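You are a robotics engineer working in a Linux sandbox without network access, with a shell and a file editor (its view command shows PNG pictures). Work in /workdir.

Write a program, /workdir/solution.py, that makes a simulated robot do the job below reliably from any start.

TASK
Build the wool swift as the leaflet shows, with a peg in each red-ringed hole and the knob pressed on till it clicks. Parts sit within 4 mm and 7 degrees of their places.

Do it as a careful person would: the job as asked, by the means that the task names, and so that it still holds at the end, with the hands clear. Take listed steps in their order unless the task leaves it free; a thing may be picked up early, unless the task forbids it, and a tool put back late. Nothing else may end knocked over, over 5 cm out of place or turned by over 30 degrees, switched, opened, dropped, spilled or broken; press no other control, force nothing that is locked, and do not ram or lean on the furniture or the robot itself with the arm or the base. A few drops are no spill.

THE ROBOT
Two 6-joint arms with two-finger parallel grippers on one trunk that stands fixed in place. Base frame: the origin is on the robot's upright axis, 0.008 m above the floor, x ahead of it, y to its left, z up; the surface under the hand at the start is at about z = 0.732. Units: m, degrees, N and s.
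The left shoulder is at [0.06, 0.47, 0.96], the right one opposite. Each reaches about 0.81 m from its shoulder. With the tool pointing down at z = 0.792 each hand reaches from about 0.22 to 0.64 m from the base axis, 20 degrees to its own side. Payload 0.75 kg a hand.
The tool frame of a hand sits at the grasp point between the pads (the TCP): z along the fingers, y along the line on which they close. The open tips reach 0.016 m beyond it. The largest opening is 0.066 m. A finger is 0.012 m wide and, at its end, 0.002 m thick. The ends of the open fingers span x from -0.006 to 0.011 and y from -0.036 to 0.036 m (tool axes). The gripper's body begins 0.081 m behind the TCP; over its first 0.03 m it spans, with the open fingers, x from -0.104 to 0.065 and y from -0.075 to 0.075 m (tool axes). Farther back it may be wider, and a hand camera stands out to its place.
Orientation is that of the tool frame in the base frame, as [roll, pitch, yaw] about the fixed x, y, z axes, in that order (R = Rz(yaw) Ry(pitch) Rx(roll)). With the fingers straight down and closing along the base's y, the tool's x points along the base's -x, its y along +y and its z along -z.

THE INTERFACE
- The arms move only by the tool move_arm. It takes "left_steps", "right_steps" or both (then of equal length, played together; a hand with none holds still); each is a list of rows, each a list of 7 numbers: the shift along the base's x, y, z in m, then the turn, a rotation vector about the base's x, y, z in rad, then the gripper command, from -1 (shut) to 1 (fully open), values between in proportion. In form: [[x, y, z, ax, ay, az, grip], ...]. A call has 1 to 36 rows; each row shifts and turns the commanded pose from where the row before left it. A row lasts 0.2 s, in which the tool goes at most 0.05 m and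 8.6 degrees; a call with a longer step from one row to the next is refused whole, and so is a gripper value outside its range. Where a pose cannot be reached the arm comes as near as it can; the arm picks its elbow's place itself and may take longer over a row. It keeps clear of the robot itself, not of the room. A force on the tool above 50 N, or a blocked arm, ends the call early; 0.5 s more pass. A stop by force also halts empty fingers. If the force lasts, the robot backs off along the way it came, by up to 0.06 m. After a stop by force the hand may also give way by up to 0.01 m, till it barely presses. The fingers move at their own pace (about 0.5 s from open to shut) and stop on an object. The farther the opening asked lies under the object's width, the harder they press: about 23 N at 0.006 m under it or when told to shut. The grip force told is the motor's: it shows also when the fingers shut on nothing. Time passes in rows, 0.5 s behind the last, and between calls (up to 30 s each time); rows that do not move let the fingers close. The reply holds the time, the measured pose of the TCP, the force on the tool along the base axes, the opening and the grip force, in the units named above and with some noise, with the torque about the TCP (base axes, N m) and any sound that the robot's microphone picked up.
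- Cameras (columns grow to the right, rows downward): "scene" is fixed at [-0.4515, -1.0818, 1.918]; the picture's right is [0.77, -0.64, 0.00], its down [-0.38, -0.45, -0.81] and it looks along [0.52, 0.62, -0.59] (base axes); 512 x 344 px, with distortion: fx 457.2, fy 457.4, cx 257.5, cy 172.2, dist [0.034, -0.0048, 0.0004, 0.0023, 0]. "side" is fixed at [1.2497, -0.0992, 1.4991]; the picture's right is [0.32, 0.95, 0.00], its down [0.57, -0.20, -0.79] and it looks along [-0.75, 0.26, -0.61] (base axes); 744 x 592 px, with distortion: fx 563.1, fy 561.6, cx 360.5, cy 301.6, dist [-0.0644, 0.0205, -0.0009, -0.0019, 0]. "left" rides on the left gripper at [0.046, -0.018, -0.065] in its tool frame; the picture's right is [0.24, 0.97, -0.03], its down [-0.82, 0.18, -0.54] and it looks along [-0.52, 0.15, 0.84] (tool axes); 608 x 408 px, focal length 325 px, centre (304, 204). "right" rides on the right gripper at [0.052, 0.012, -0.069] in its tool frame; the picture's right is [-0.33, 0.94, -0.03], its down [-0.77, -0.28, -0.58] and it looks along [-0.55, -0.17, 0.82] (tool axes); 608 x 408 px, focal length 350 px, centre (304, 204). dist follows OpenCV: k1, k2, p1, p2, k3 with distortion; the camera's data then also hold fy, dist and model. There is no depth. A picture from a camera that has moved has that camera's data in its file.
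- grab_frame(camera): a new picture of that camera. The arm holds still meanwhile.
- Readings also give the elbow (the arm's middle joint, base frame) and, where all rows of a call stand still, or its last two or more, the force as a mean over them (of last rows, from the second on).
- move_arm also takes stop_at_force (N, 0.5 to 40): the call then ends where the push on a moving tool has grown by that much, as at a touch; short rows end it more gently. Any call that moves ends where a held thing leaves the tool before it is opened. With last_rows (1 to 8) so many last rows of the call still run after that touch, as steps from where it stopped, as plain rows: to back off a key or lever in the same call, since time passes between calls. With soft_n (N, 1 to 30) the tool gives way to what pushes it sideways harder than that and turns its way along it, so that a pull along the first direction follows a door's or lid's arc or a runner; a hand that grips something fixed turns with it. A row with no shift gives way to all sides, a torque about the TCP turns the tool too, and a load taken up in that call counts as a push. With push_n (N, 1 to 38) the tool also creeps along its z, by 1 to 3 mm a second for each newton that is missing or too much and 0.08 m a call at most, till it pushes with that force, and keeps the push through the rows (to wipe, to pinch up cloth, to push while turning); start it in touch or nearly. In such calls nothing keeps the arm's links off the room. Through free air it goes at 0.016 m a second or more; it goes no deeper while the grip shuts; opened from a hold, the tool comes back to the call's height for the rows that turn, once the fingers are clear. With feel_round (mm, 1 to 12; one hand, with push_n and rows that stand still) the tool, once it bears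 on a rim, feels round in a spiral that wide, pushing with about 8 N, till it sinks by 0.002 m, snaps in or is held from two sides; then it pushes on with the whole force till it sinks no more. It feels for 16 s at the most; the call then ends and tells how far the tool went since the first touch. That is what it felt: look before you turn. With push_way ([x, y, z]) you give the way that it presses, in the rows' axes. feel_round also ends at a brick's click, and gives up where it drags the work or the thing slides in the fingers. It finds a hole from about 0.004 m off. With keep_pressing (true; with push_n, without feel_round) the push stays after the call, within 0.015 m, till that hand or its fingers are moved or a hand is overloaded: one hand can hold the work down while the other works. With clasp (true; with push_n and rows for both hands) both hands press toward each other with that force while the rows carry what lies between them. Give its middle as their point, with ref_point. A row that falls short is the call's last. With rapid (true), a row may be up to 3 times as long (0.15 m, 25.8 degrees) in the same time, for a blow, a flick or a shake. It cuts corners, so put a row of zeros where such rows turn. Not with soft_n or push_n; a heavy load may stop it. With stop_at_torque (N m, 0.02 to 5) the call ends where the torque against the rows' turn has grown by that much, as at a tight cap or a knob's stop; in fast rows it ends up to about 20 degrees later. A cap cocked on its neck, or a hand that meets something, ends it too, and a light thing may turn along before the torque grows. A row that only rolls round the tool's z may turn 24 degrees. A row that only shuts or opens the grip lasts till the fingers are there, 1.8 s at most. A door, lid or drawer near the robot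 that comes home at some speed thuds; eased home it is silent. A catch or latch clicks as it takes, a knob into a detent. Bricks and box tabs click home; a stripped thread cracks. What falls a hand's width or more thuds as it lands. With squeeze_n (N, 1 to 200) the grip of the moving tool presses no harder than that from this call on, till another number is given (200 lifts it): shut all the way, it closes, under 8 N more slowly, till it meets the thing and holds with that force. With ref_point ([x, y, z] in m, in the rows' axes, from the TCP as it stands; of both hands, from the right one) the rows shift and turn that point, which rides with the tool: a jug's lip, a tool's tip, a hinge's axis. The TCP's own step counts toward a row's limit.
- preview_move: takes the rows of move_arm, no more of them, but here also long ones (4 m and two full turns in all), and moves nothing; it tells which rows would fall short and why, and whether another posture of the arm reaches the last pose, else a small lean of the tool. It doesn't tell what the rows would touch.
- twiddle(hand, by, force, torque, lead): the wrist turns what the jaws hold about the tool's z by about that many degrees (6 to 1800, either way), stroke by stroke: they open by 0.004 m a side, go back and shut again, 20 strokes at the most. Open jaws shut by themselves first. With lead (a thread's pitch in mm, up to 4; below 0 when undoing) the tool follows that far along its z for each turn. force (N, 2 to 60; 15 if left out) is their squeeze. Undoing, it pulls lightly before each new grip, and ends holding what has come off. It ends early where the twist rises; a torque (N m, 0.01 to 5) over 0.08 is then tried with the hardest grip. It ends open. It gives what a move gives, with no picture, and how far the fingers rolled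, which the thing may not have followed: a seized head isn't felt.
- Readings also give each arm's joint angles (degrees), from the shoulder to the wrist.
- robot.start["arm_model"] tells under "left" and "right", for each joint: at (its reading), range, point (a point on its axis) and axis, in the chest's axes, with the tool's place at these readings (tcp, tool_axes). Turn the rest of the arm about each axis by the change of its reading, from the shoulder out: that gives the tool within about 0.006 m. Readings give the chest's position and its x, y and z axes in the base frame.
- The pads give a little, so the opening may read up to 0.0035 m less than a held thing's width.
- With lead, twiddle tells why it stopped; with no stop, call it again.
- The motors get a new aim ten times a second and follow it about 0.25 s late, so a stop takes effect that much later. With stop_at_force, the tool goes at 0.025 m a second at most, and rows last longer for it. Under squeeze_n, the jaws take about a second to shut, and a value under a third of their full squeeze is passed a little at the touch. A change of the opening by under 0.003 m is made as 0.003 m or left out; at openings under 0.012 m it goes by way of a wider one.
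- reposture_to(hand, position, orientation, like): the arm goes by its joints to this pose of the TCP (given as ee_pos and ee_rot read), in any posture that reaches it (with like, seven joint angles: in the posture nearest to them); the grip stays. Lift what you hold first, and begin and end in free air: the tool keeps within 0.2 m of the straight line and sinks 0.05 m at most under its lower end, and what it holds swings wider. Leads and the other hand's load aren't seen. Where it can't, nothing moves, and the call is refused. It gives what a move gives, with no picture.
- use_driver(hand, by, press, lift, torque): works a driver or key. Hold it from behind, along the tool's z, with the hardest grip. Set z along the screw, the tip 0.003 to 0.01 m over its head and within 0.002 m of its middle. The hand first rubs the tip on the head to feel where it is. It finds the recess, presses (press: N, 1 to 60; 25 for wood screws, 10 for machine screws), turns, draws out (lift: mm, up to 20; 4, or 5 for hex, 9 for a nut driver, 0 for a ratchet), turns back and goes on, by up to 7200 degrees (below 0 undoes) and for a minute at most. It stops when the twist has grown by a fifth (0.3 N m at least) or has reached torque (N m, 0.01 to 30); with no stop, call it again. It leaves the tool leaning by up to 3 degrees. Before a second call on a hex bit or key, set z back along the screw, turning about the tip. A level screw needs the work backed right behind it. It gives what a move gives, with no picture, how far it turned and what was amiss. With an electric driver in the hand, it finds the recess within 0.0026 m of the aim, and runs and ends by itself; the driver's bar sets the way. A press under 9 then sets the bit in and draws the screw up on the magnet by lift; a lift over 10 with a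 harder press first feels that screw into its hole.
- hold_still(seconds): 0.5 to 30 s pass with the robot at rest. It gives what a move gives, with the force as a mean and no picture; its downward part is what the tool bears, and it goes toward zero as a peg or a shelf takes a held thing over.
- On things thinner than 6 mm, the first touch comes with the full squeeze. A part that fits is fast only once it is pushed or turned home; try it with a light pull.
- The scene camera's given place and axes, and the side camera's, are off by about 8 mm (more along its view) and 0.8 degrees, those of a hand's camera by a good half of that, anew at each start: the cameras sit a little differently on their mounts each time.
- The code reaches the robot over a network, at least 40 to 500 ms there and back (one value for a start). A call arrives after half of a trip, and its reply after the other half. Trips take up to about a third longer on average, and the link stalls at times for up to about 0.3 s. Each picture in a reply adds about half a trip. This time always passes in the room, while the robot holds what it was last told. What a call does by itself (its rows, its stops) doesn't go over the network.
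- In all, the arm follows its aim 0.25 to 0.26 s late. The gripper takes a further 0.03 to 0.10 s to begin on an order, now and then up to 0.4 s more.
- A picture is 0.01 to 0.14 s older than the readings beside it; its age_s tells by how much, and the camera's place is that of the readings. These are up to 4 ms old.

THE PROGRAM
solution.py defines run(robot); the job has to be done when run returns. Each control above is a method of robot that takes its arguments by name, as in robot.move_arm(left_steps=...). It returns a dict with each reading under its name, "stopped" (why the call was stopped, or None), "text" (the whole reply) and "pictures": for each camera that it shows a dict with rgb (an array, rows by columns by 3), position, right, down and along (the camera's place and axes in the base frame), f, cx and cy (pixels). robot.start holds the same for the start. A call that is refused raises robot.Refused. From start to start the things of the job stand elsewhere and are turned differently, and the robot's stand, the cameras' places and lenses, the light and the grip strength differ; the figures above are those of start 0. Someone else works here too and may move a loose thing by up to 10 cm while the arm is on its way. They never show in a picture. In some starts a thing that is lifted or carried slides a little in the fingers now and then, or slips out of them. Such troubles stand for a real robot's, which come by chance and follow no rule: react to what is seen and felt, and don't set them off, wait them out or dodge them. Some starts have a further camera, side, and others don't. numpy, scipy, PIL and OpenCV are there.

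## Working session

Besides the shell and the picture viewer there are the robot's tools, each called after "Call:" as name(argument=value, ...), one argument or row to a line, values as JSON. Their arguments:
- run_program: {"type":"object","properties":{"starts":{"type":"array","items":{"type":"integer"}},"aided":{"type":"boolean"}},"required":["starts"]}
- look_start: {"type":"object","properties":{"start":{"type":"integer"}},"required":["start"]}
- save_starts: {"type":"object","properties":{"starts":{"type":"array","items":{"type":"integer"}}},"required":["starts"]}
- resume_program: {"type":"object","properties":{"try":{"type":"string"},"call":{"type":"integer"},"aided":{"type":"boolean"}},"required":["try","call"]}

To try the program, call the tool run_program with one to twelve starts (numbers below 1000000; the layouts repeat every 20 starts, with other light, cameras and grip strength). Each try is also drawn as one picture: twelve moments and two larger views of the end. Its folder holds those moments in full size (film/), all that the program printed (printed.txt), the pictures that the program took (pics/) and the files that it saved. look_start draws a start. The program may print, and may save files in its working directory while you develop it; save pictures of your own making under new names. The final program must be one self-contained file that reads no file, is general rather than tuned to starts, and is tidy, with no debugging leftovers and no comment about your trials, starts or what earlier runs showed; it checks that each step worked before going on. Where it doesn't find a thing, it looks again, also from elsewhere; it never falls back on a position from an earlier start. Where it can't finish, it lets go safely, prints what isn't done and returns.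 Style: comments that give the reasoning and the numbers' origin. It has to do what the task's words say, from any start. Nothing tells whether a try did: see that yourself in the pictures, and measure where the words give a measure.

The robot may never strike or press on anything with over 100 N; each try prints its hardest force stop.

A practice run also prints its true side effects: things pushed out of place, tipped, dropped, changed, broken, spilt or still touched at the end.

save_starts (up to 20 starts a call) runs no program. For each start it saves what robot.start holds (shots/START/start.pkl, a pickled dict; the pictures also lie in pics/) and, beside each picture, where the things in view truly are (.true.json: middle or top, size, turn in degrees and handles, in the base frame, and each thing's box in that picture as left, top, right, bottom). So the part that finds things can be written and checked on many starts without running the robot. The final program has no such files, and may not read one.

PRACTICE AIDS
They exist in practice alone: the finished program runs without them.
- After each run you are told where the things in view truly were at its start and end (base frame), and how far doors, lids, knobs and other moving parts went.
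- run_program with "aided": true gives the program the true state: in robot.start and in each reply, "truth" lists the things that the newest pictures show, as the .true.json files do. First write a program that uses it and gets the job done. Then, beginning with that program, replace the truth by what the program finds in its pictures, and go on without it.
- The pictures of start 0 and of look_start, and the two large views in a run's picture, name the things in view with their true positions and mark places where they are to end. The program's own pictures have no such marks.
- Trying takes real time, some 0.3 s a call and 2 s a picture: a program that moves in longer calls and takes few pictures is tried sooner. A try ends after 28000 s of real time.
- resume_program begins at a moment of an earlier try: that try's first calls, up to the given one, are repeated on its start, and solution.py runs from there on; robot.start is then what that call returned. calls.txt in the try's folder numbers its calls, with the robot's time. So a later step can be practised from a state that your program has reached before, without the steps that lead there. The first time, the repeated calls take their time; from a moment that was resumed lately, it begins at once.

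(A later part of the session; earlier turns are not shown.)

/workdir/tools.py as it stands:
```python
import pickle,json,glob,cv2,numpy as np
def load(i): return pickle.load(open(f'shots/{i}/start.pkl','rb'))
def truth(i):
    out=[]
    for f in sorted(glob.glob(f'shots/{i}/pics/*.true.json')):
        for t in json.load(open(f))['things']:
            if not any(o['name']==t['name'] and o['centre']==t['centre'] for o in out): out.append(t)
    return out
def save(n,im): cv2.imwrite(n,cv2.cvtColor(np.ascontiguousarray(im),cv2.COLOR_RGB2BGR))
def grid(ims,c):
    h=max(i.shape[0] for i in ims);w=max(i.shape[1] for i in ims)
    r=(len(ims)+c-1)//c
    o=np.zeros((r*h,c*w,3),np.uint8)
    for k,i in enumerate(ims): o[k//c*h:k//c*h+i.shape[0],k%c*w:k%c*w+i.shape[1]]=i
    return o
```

View /workdir/v/sc1.png

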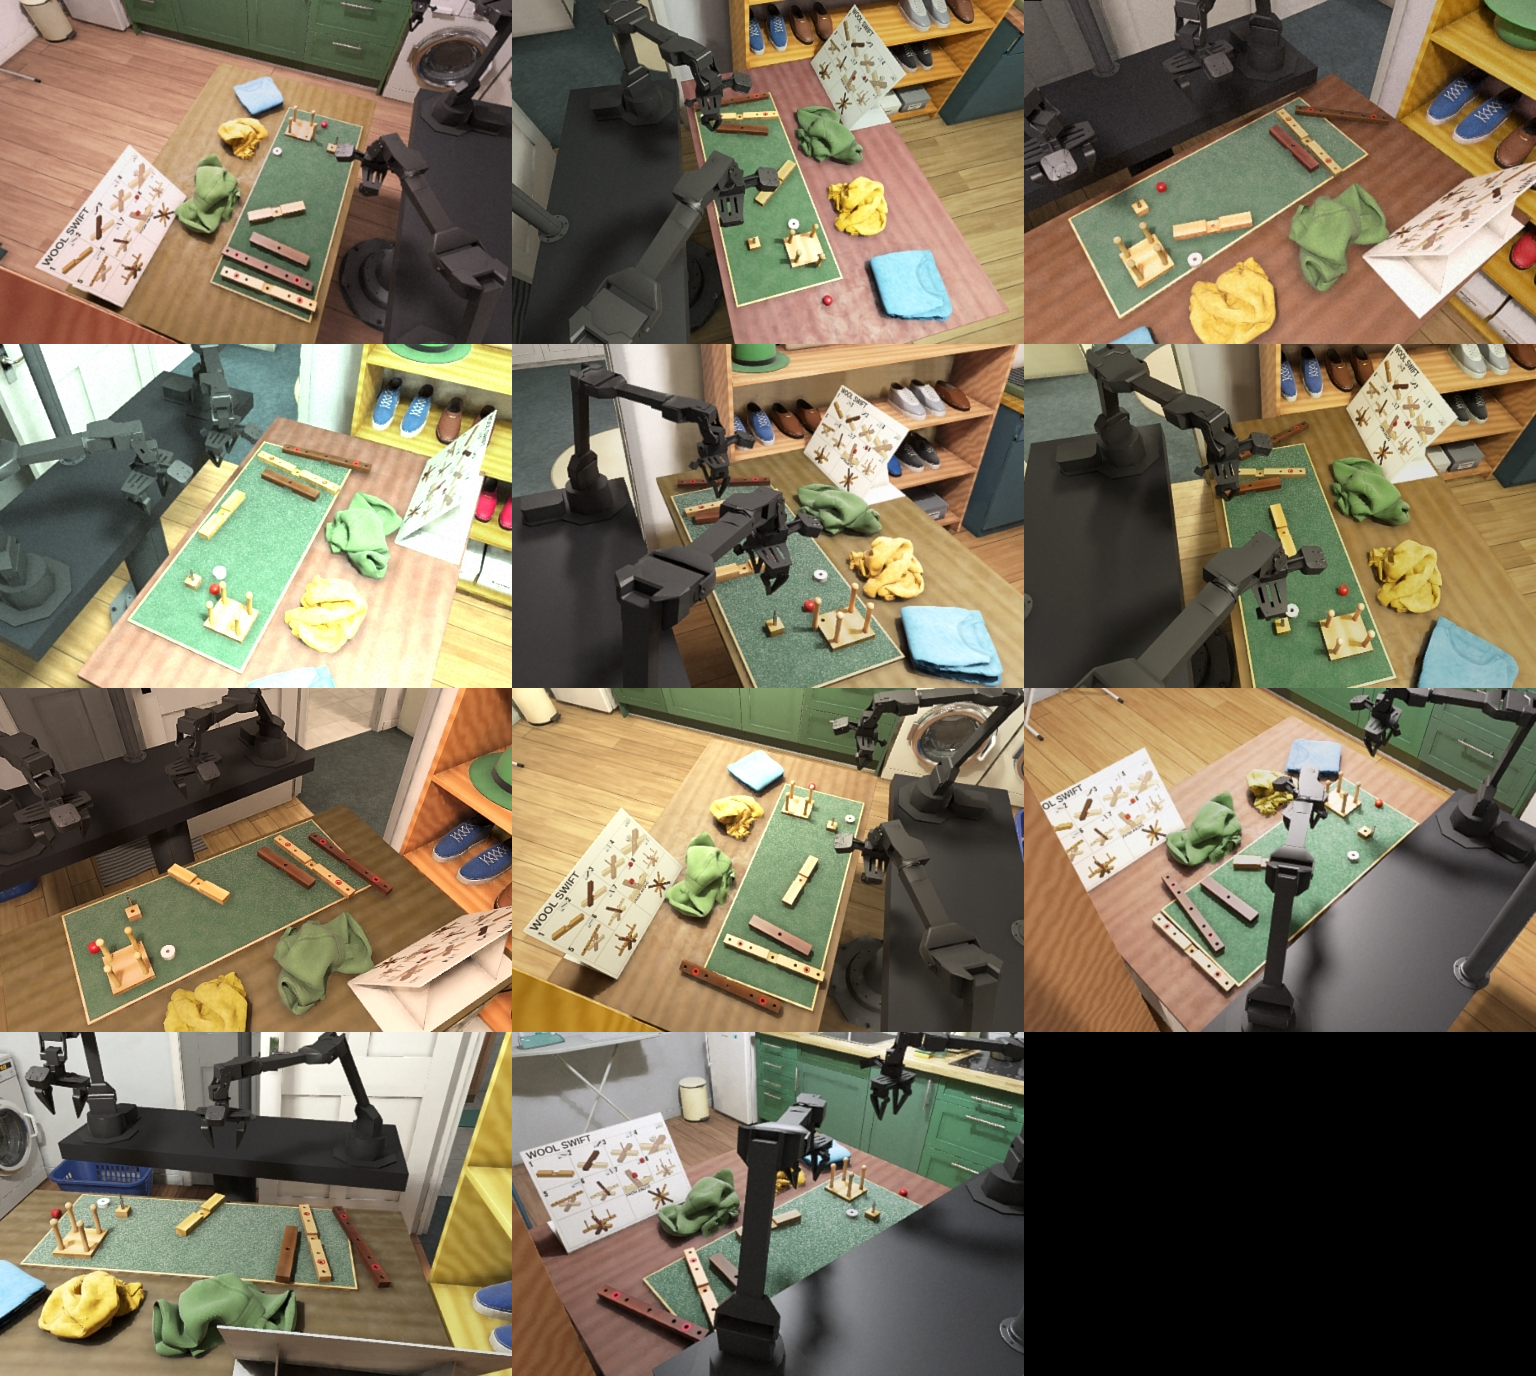

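View /workdir/v/a.png

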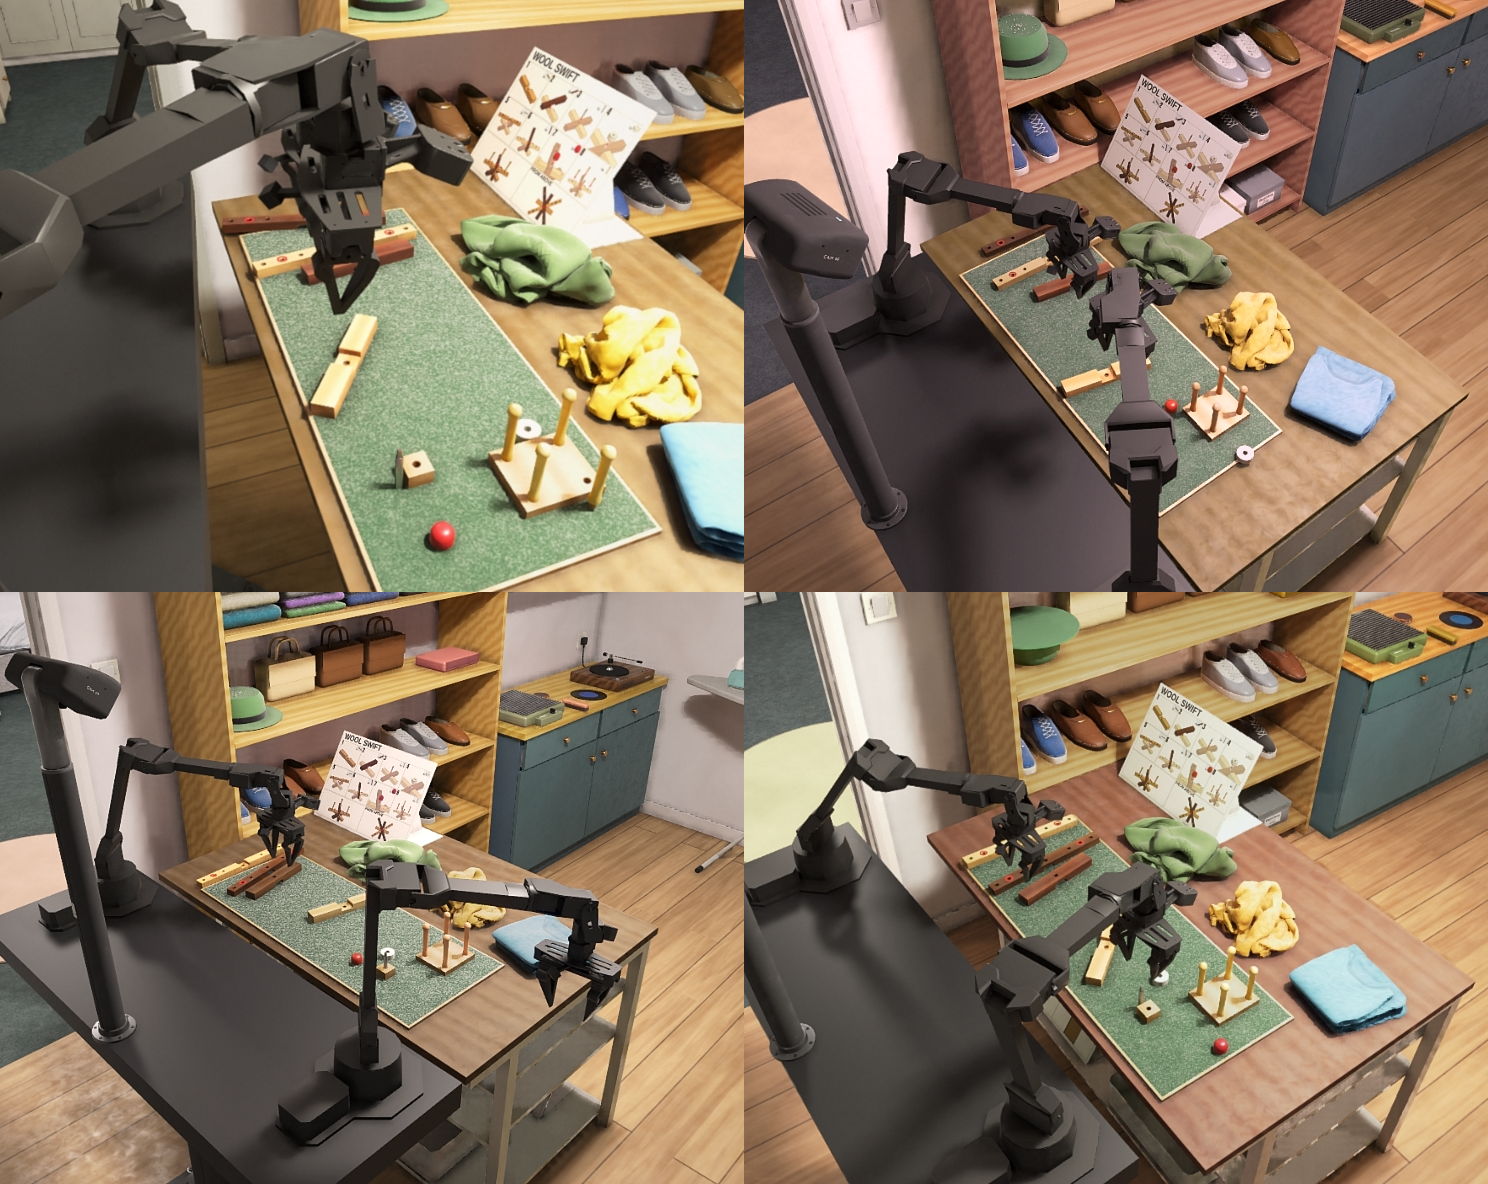

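```bash
cd /workdir; cat > solution.py <<'E'
import numpy as np, pickle, time
from scipy.spatial.transform import Rotation as Rot
def R_of(e): return Rot.from_euler('xyz',e,degrees=True).as_matrix()
DOWN=np.diag([-1.,1,-1])
def Rz(a): return Rot.from_euler('z',a,degrees=True).as_matrix()
def Ry(a): return Rot.from_euler('y',a,degrees=True).as_matrix()
def run(robot):
    st=robot.start
    print([k for k in st], dir(robot))
    cmd={h:[np.array(st[h+'_ee_pos']),R_of(st[h+'_ee_rot'])] for h in('left','right')}
    log=[]
    def go(h,p,R,g=1,hold=1):
        p=np.array(p,float)
        d=p-cmd[h][0]; rv=Rot.from_matrix(R@cmd[h][1].T).as_rotvec()
        n=int(max(1,np.ceil(np.linalg.norm(d)/0.04),np.ceil(np.degrees(np.linalg.norm(rv))/8)))
        rows=[list(d/n)+list(rv/n)+[g]]*n+[[0]*6+[g]]*hold
        t=time.time()
        r=robot.move_arm(**{h+'_steps':[[float(x) for x in a] for a in rows]})
        cmd[h]=[p,R]
        print('go',h,p.round(4),'err',(1000*(np.array(r[h+'_ee_pos'])-p)).round(1),np.degrees(Rot.from_matrix(R_of(r[h+'_ee_rot'])@R.T).as_rotvec()).round(1),r[h+'_contact_force'],r['stopped'],list(r['pictures']),r['t'],round(time.time()-t,2))
        return r
    def pic(h):
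        t=time.time()
        r=robot.grab_frame(camera=h); log.append(r); print('pic',round(time.time()-t,2)); return r
    r=go('left',[0.5,0.3,1.0],Rz(0)@Ry(-35)@DOWN); print(r['text'])
    r=pic('left'); print(r['text']); print([k for k in r]); print(r.get('truth'))
    go('left',[0.62,0.33,0.98],Rz(0)@Ry(-35)@DOWN); pic('left')
    go('left',[0.68,0.36,0.95],Rz(0)@Ry(-35)@DOWN); pic('left')
    go('left',[0.35,0.3,0.95],Ry(25)@DOWN); pic('left')
    go('left',[0.35,0.335,0.85],DOWN); pic('left')
    go('left',[0.35,0.335,0.80],Rz(19)@DOWN); pic('left')
    go('left',[0.35,0.335,0.80],Rz(19)@DOWN,hold=4)
    go('left',[0.35,0.335,0.80],Rz(19)@DOWN,hold=4)
    go('left',[0.35,0.335,0.82],Rz(-71)@DOWN); pic('left')
    go('left',[0.384,0.29,0.81],Rz(-100)@DOWN); pic('left')
    go('left',[0.421,0.0,0.81],Rz(-98)@DOWN); pic('left')
    go('left',[0.421,-0.043,0.81],Rz(-98)@DOWN,g=-1,hold=4); pic('left')
    go('left',[0.35,0.3,0.95],DOWN)
    go('right',[0.35,-0.25,0.95],Ry(15)@DOWN); pic('right')
    go('right',[0.28,-0.25,0.9],DOWN); pic('right')
    go('right',[0.28,-0.23,0.82],DOWN); pic('right')
    go('right',[0.28,-0.23,0.9],DOWN)
    go('right',[0.39,-0.27,0.88],Ry(-20)@DOWN); pic('right')
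    go('right',[0.39,-0.14,0.9],DOWN)
    go('right',[0.52,-0.14,0.81],Ry(-20)@DOWN); pic('right')
    go('right',[0.45,-0.14,0.95],DOWN)
    print(robot.preview_move(right_steps=[[0.3,0.3,-0.1,0,0,0,1]]))
    pickle.dump(log,open('log.pkl','wb'))
E
```

```text
(no output)
```

Call:
run_program(
  starts=[0],
  aided=true,
)

```text
start 0: the program ran to its end; ended at 39 s after 37 calls; force stops 0; side effects: none; picture: runs/002_start0/film.png
truly, at the start (base frame, m): swift foot middle [0.421, -0.043, 0.753], turned -8.0 degrees; cross foot middle [0.384, 0.237, 0.753], turned 170.0 degrees; steel spindle middle [0.339, -0.23, 0.774], turned 174.0 degrees; nylon bush middle [0.373, -0.31, 0.749], turned -36.0 degrees; swift arm middle [0.35, 0.335, 0.751], turned -161.0 degrees; swift arm middle [0.366, 0.427, 0.751], turned -162.0 degrees; skein peg middle [0.456, -0.244, 0.794], turned -178.0 degrees; skein peg middle [0.532, -0.237, 0.794], turned 43.0 degrees; skein peg middle [0.462, -0.31, 0.794], turned -59.0 degrees; skein peg middle [0.538, -0.304, 0.794], turned 146.0 degrees; red knob middle [0.577, -0.16, 0.753], turned 172.0 degrees; green work board middle [0.389, 0.02, 0.747], turned -85.0 degrees; folded blue top middle [0.753, -0.386, 0.769]; yellow long-sleeved top middle [0.7, -0.129, 0.761], its own corners (two of the hem, then the upper outer ends) [[0.673, -0.212, 0.733], [0.618, -0.075, 0.735], [0.686, -0.034, 0.742], [0.72, -0.124, 0.735]], the middle of its top edge [0.737, -0.098, 0.756], 17% lying open; folded blue top middle [0.753, -0.395, 0.744]
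truly, at the end (base frame, m): swift foot middle [0.421, -0.043, 0.753], turned -8.0 degrees; cross foot middle [0.384, 0.237, 0.753], turned 170.0 degrees; steel spindle middle [0.339, -0.23, 0.774], turned 174.0 degrees; nylon bush middle [0.373, -0.31, 0.749], turned -36.0 degrees; swift arm middle [0.35, 0.335, 0.751], turned -161.0 degrees; swift arm middle [0.366, 0.427, 0.751], turned -162.0 degrees; skein peg middle [0.456, -0.244, 0.794], turned -178.0 degrees; skein peg middle [0.532, -0.237, 0.794], turned 43.0 degrees; skein peg middle [0.462, -0.31, 0.794], turned -59.0 degrees; skein peg middle [0.538, -0.304, 0.794], turned 146.0 degrees; red knob middle [0.577, -0.16, 0.753], turned 172.0 degrees; green work board middle [0.389, 0.02, 0.747], turned -85.0 degrees; yellow long-sleeved top middle [0.7, -0.129, 0.761], its own corners (two of the hem, then the upper outer ends) [[0.673, -0.212, 0.733], [0.618, -0.075, 0.735], [0.686, -0.034, 0.742], [0.72, -0.124, 0.735]], the middle of its top edge [0.737, -0.098, 0.756], 17% lying open; green shorts middle [0.679, 0.167, 0.764], its own corners (two of the hem, then the upper outer ends) [[0.731, 0.132, 0.733], [0.701, 0.239, 0.733], [0.722, 0.258, 0.757], [0.774, 0.133, 0.736]], the middle of its top edge [0.68, 0.253, 0.777], 20% lying open; folded blue top middle [0.753, -0.386, 0.769]; folded blue top middle [0.753, -0.395, 0.744]
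eel spindle', 'centre': [0.339, -0.23, 0.774], 'size': [0.01, 0.01, 0.066], 'yaw': 174.0, 'tilt': 0, 'foot_top_z': [0.741, 0.807]}, {'name': 'nylon bush', 'centre': [0.373, -0.31, 0.749], 'size': [0.036, 0.036, 0.015], 'yaw': -36.0, 'tilt': 0, 'foot_top_z': [0.741, 0.756]}, {'name': 'swift arm', 'centre': [0.35, 0.335, 0.751], 'size': [0.321, 0.029, 0.019], 'yaw': -161.0, 'tilt': 0, 'foot_top_z': [0.741, 0.76]}, {'name': 'swift arm', 'centre': [0.366, 0.427, 0.751], 'size': [0.321, 0.029, 0.019], 'yaw': -162.0, 'tilt': 0, 'foot_top_z': [0.741, 0.76]}, {'name': 'skein peg', 'centre': [0.456, -0.244, 0.794], 'size': [0.018, 0.018, 0.104], 'yaw': -178.0, 'tilt': 0, 'foot_top_z': [0.742, 0.847]}, {'name': 'skein peg', 'centre': [0.532, -0.237, 0.794], 'size': [0.018, 0.018, 0.104], 'yaw': 43.0, 'tilt': 0, 'foot_top_z': [0.742, 0.847]}, {'name': 'skein peg', 'centre': [0.462, -0.31, 0.794], 'size': [0.018, 0.018, 0.104], 'yaw': -59.0, 'tilt': 0, 'foot_top_z': [0.742, 0.847]}, {'name': 'skein peg', 'centre': [0.538, -0.304, 0.794], 'size': [0.018, 0.018, 0.104], 'yaw': 146.0, 'tilt': 0, 'foot_top_z': [0.742, 0.847]}, {'name': 'red knob', 'centre': [0.577, -0.16, 0.753], 'size': [0.029, 0.029, 0.024], 'yaw': 172.0, 'tilt': 0, 'foot_top_z': [0.741, 0.765]}, {'name': 'green work board', 'centre': [0.389, 0.02, 0.747], 'size': [0.843, 0.345, 0.031], 'yaw': -85.0, 'tilt': 0, 'foot_top_z': [0.732, 0.762]}, {'name': 'yellow long-sleeved top', 'centre': [0.7, -0.129, 0.761], 'corners': [[0.635, -0.039, 0.735], [0.621, -0.203, 0.741], [0.771, -0.215, 0.739], [0.789, -0.076, 0.783]], 'top_z': 0.831, 'own_corners': [[0.673, -0.212, 0.733], [0.618, -0.075, 0.735], [0.686, -0.034, 0.742], [0.72, -0.124, 0.735]], 'lies_open': 0.17, 'neck': [0.737, -0.098, 0.756]}, {'name': 'green shorts', 'centre':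 [0.679, 0.167, 0.764], 'corners': [[0.757, 0.3, 0.748], [0.598, 0.312, 0.775], [0.631, 0.068, 0.747], [0.788, 0.056, 0.741]], 'top_z': 0.827, 'own_corners': [[0.731, 0.132, 0.733], [0.701, 0.239, 0.733], [0.722, 0.258, 0.757], [0.774, 0.133, 0.736]], 'lies_open': 0.2, 'neck': [0.68, 0.253, 0.777]}, {'name': 'folded blue top', 'centre': [0.753, -0.386, 0.769], 'corners': [[0.761, -0.254, 0.772], [0.63, -0.351, 0.78], [0.714, -0.511, 0.78], [0.885, -0.415, 0.781]], 'top_z': 0.782}, {'name': 'folded blue top', 'centre': [0.753, -0.395, 0.744], 'corners': [[0.766, -0.264, 0.749], [0.631, -0.355, 0.755], [0.708, -0.517, 0.754], [0.882, -0.429, 0.756]], 'top_z': 0.757}], 'pictures': {}}
```

```bash
cd /workdir; ls -R runs/002_start0 | head -80; cut -c1-420 runs/002_start0/printed.txt; head -5 runs/002_start0/calls.txt | cut -c1-300
```

```text
runs/002_start0:
calls.txt
film
film.png
log.pkl
pics
printed.txt
solution.py

runs/002_start0/film:
00_0s.png
01_6s.png
02_6s.png
03_11s.png
04_18s.png
05_18s.png
06_23s.png
07_23s.png
08_30s.png
09_36s.png
10_36s.png
11_39s.png

runs/002_start0/pics:
000_left.json
000_left.png
000_right.json
000_right.png
000_scene.json
000_scene.png
000_side.json
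000_side.png
002_left.json
002_left.png
004_left.json
004_left.png
007_left.json
007_left.png
009_left.json
009_left.png
011_left.json
011_left.png
014_left.json
014_left.png
019_left.json
019_left.png
021_left.json
021_left.png
023_left.json
023_left.png
026_left.json
026_left.png
029_right.json
029_right.png
032_right.json
032_right.png
034_right.json
034_right.png
037_right.json
037_right.png
041_right.json
041_right.png
['stopped', 'text', 't', 'left_ee_pos', 'left_ee_rot', 'left_contact_force', 'left_torque', 'left_finger_gap', 'left_finger_force', 'left_joint angles', 'left_elbow', 'right_ee_pos', 'right_ee_rot', 'right_contact_force', 'right_torque', 'right_finger_gap', 'right_finger_force', 'right_joint angles', 'right_elbow', 'chest position', 'chest axes', 'truth', 'pictures', 'arm_model'] ['Refused', '__class__', '__copy__', 
go left [0.5 0.3 1. ] err [-1.4  1.1 -4.9] [-0.2  1.4 -0.7] [9.9, -5.7, 0.8] None [] 2.6 2.2
t: 2.6
left_ee_pos: [0.4986, 0.3011, 0.9951]
left_ee_rot: [-179.8, 33.6, 179.4]
left_contact_force: [9.9, -5.7, 0.8]
left_torque: [0.07, 0.23, 0.09]
left_finger_gap: 0.066
left_finger_force: 0.1
left_joint angles: [27.0, 4.5, 0.0, 103.5, -20.9, 43.1, 38.0]
left_elbow: [0.1341, 0.432, 1.2539]
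right_ee_pos: [0.4283, -0.3116, 0.9934]
right_ee_rot: [-179.8, -0.7, -179.9]
right_contact_force: [2.1, 1.3, 0.6]
right_torque: [-0.02, 0.08, 0.04]
right_finger_gap: 0.066
right_finger_force: 0.1
right_joint angles: [23.2, 9.5, 0.0, 90.7, 0.1, 80.6, 23.0]
right_elbow: [0.1588, -0.427, 1.2461]
left joints allow a turn about the tool's z of: [210.0, -130.0]
chest position: [-0.0, -0.0, 0.9601]
chest axes: [[1.0, 0.0, 0.0], [0.0, 1.0, 0.0], [0.0, 0.0, 1.0]]
pic 0.81
taken
['stopped', 'text', 'taken', 'truth', 'pictures']
[{'name': 'swift foot', 'centre': [0.421, -0.043, 0.753], 'size': [0.211, 0.034, 0.023], 'yaw': -8.0, 'tilt': 0, 'foot_top_z': [0.741, 0.764]}, {'name': 'cross foot', 'centre': [0.384, 0.237, 0.753], 'size': [0.211, 0.034, 0.023], 'yaw': 170.0, 'tilt': 0, 'foot_top_z': [0.741, 0.764]}, {'name': 'steel spindle', 'centre': [0.339, -0.23, 0.774], 'size': [0.01, 0.01, 0.066], 'yaw': 174.0, 'tilt': 0, 'foot_top_z': [0.741
go left [0.62 0.33 0.98] err [-4.4  2.1  3. ] [-0.7  0.3 -0.7] [-12.7, 3.9, -2.8] None [] 4.2 1.38
pic 0.43
go left [0.68 0.36 0.95] err [-2.5  2.3  0.1] [-0.7  0.4 -0.6] [-15.2, 3.1, -2.8] None [] 5.6 1.06
pic 0.58
go left [0.35 0.3  0.95] err [ 1.6  1.4 -1.7] [-0.5  0.8  0.4] [10.4, -4.6, -0.9] None [] 8.3 2.12
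pic 0.48
go left [0.35  0.335 0.85 ] err [-5.2  3.2  2.5] [-0.5  1.3 -0.2] [8.6, -4.5, -2.8] None [] 10.0 1.24
pic 0.46
go left [0.35  0.335 0.8  ] err [-2.1  2.1 11.3] [-1.  -0.8 -0.4] [2.7, 0.3, 3.5] None [] 11.4 0.99
pic 0.53
go left [0.35  0.335 0.8  ] err [-2.1  2.1 11.2] [-1.  -0.7 -0.4] [1.9, -1.0, 4.2] None [] 13.1 1.01
go left [0.35  0.335 0.8  ] err [-2.1  2.1 11.2] [-1.  -0.7 -0.4] [1.8, -1.2, 4.8] None [] 14.7 0.98
go left [0.35  0.335 0.82 ] err [-8.8  4.6 -0.2] [-0.1  2.9  0.3] [-1.2, 1.0, -5.5] None [] 17.8 2.11
pic 0.6
go left [0.384 0.29  0.81 ] err [-5.1  4.5  6.7] [-0.3  2.1  0.4] [-8.5, 4.9, 1.9] None [] 19.5 1.14
pic 0.46
go left [0.421 0.    0.81 ] err [-0.6  4.7  2.1] [0.6 2.  0.1] [-14.6, 18.7, 0.7] None [] 22.0 1.76
pic 0.47
go left [ 0.421 -0.043  0.81 ] err [ 0.1 33.2 14.1] [-0.6  1.1 -0. ] [-9.6, 11.8, 3.8] None [] 23.4 0.94
pic 0.56
go left [0.35 0.3  0.95] err [-1.4 30.6  3.1] [-0.5  0.4 -0.4] [9.5, -3.8, -1.4] None [] 26.9 2.37
go right [ 0.35 -0.25  0.95] err [ 2.5 -0.8  6.5] [ 0.2 -1.4  0.2] [0.7, 0.4, 3.1] None [] 28.3 0.91
pic 0.46
go right [ 0.28 -0.25  0.9 ] err [ 1.1 -2.7 -0.2] [-0.6  0.5  0.1] [7.2, 5.6, -0.6] None [] 29.7 0.83
pic 0.52
go right [ 0.28 -0.23  0.82] err [1.7 0.6 9.1] [ 0.4 -0.9  0. ] [1.5, 0.4, 3.5] None [] 31.2 0.82
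pic 0.43
go right [ 0.28 -0.23  0.9 ] err [-1.2 -3.6 -5.5] [-1.2  0.3 -0.1] [-0.2, 0.1, -7.1] None [] 32.6 0.84
go right [ 0.39 -0.27  0.88] err [0.4 0.7 5. ] [ 0.1 -0.6  0.2] [1.0, 0.8, 4.0] None [] 34.0 0.82
pic 0.47
go right [ 0.39 -0.14  0.9 ] err [ 0.9 -2.7  2. ] [-0.4 -0.5 -0. ] [-7.8, -7.6, -1.0] None [] 35.7 1.11
go right [ 0.52 -0.14  0.81] err [-5.3 -1.5 -1.2] [-0.5  0.1  0.3] [-9.1, -6.2, 2.0] None [] 37.3 1.25
pic 0.39
go right [ 0.45 -0.14  0.95] err [ -1.5  -5.1 -21.6] [-1.7  1.1  0. ] [0.4, 0.5, -5.9] None [] 38.9 1.18
{'stopped': None, 'text': 'right hand would fall short: row 1 (row 1: the arm is stretched; short by 0.362 m and 0.0 degrees; no clear posture reaches the last pose from here)', 'right hand would fall short': 'row 1 (row 1: the arm is stretched; short by 0.362 m and 0.0 degrees; no clear posture reaches the last pose from here)', 'truth': [{'name': 'swift foot', 'centre': [0.421, -0.043, 0.753], 'size': [0.211, 0.034
1 2.6 s move_arm
2 2.6 s grab_frame
3 4.2 s move_arm
4 4.3 s grab_frame
5 5.6 s move_arm
```

View /workdir/runs/002_start0/film.png

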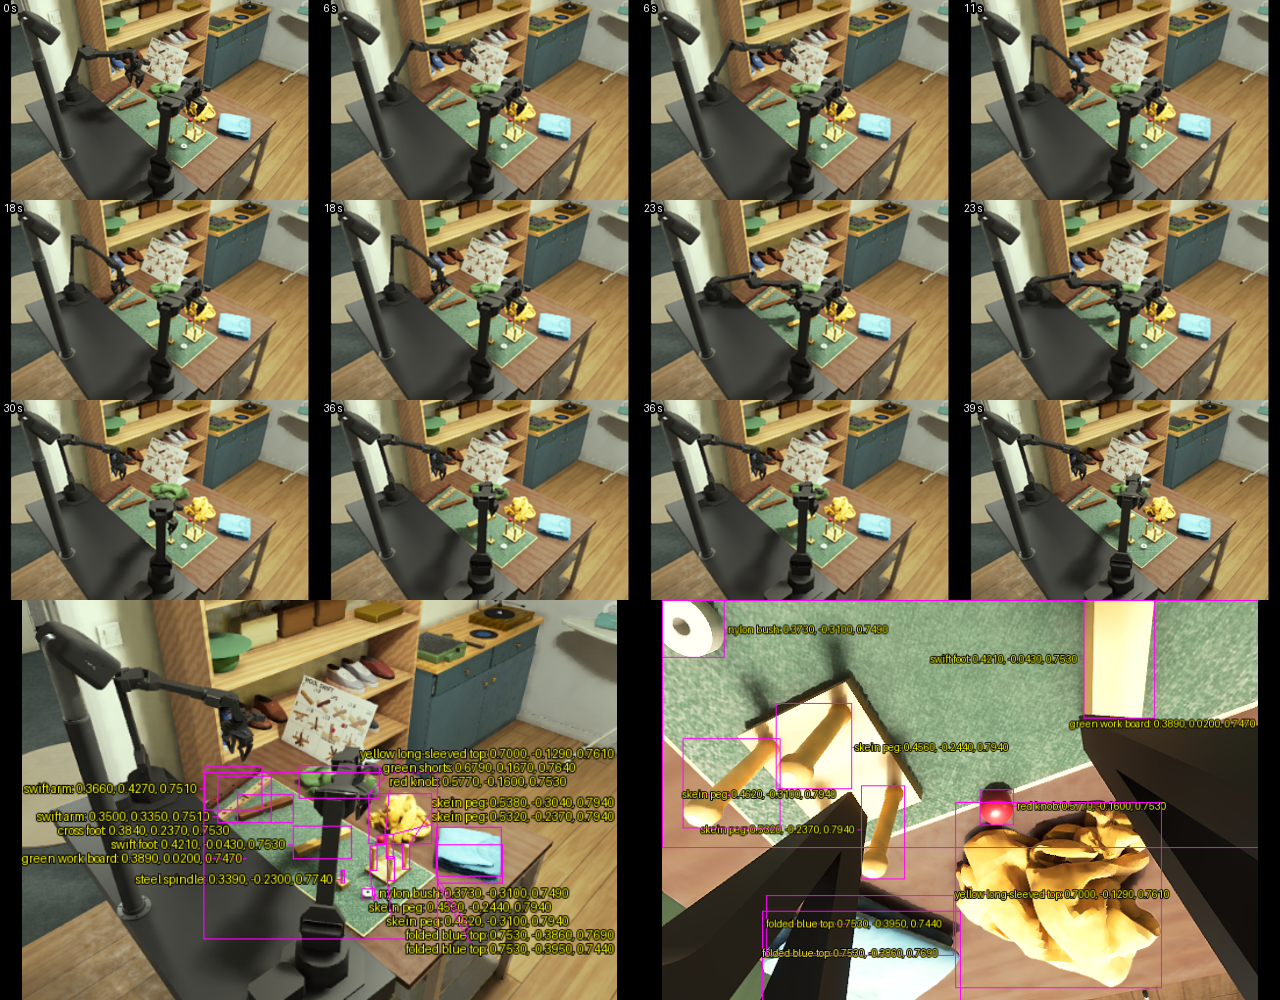

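```bash
cd /workdir; python3 -c "
from tools import *
L=pickle.load(open('runs/002_start0/log.pkl','rb'))
ims=[list(r['pictures'].values())[0]['rgb'] for r in L]
save('v/a.png',grid([cv2.resize(i[::-1,::-1],None,fx=1.5,fy=1.5,interpolation=cv2.INTER_CUBIC) for i in ims[:3]],2))
save('v/b.png',grid(ims[3:],3))
"
```

```text
(no output)
```

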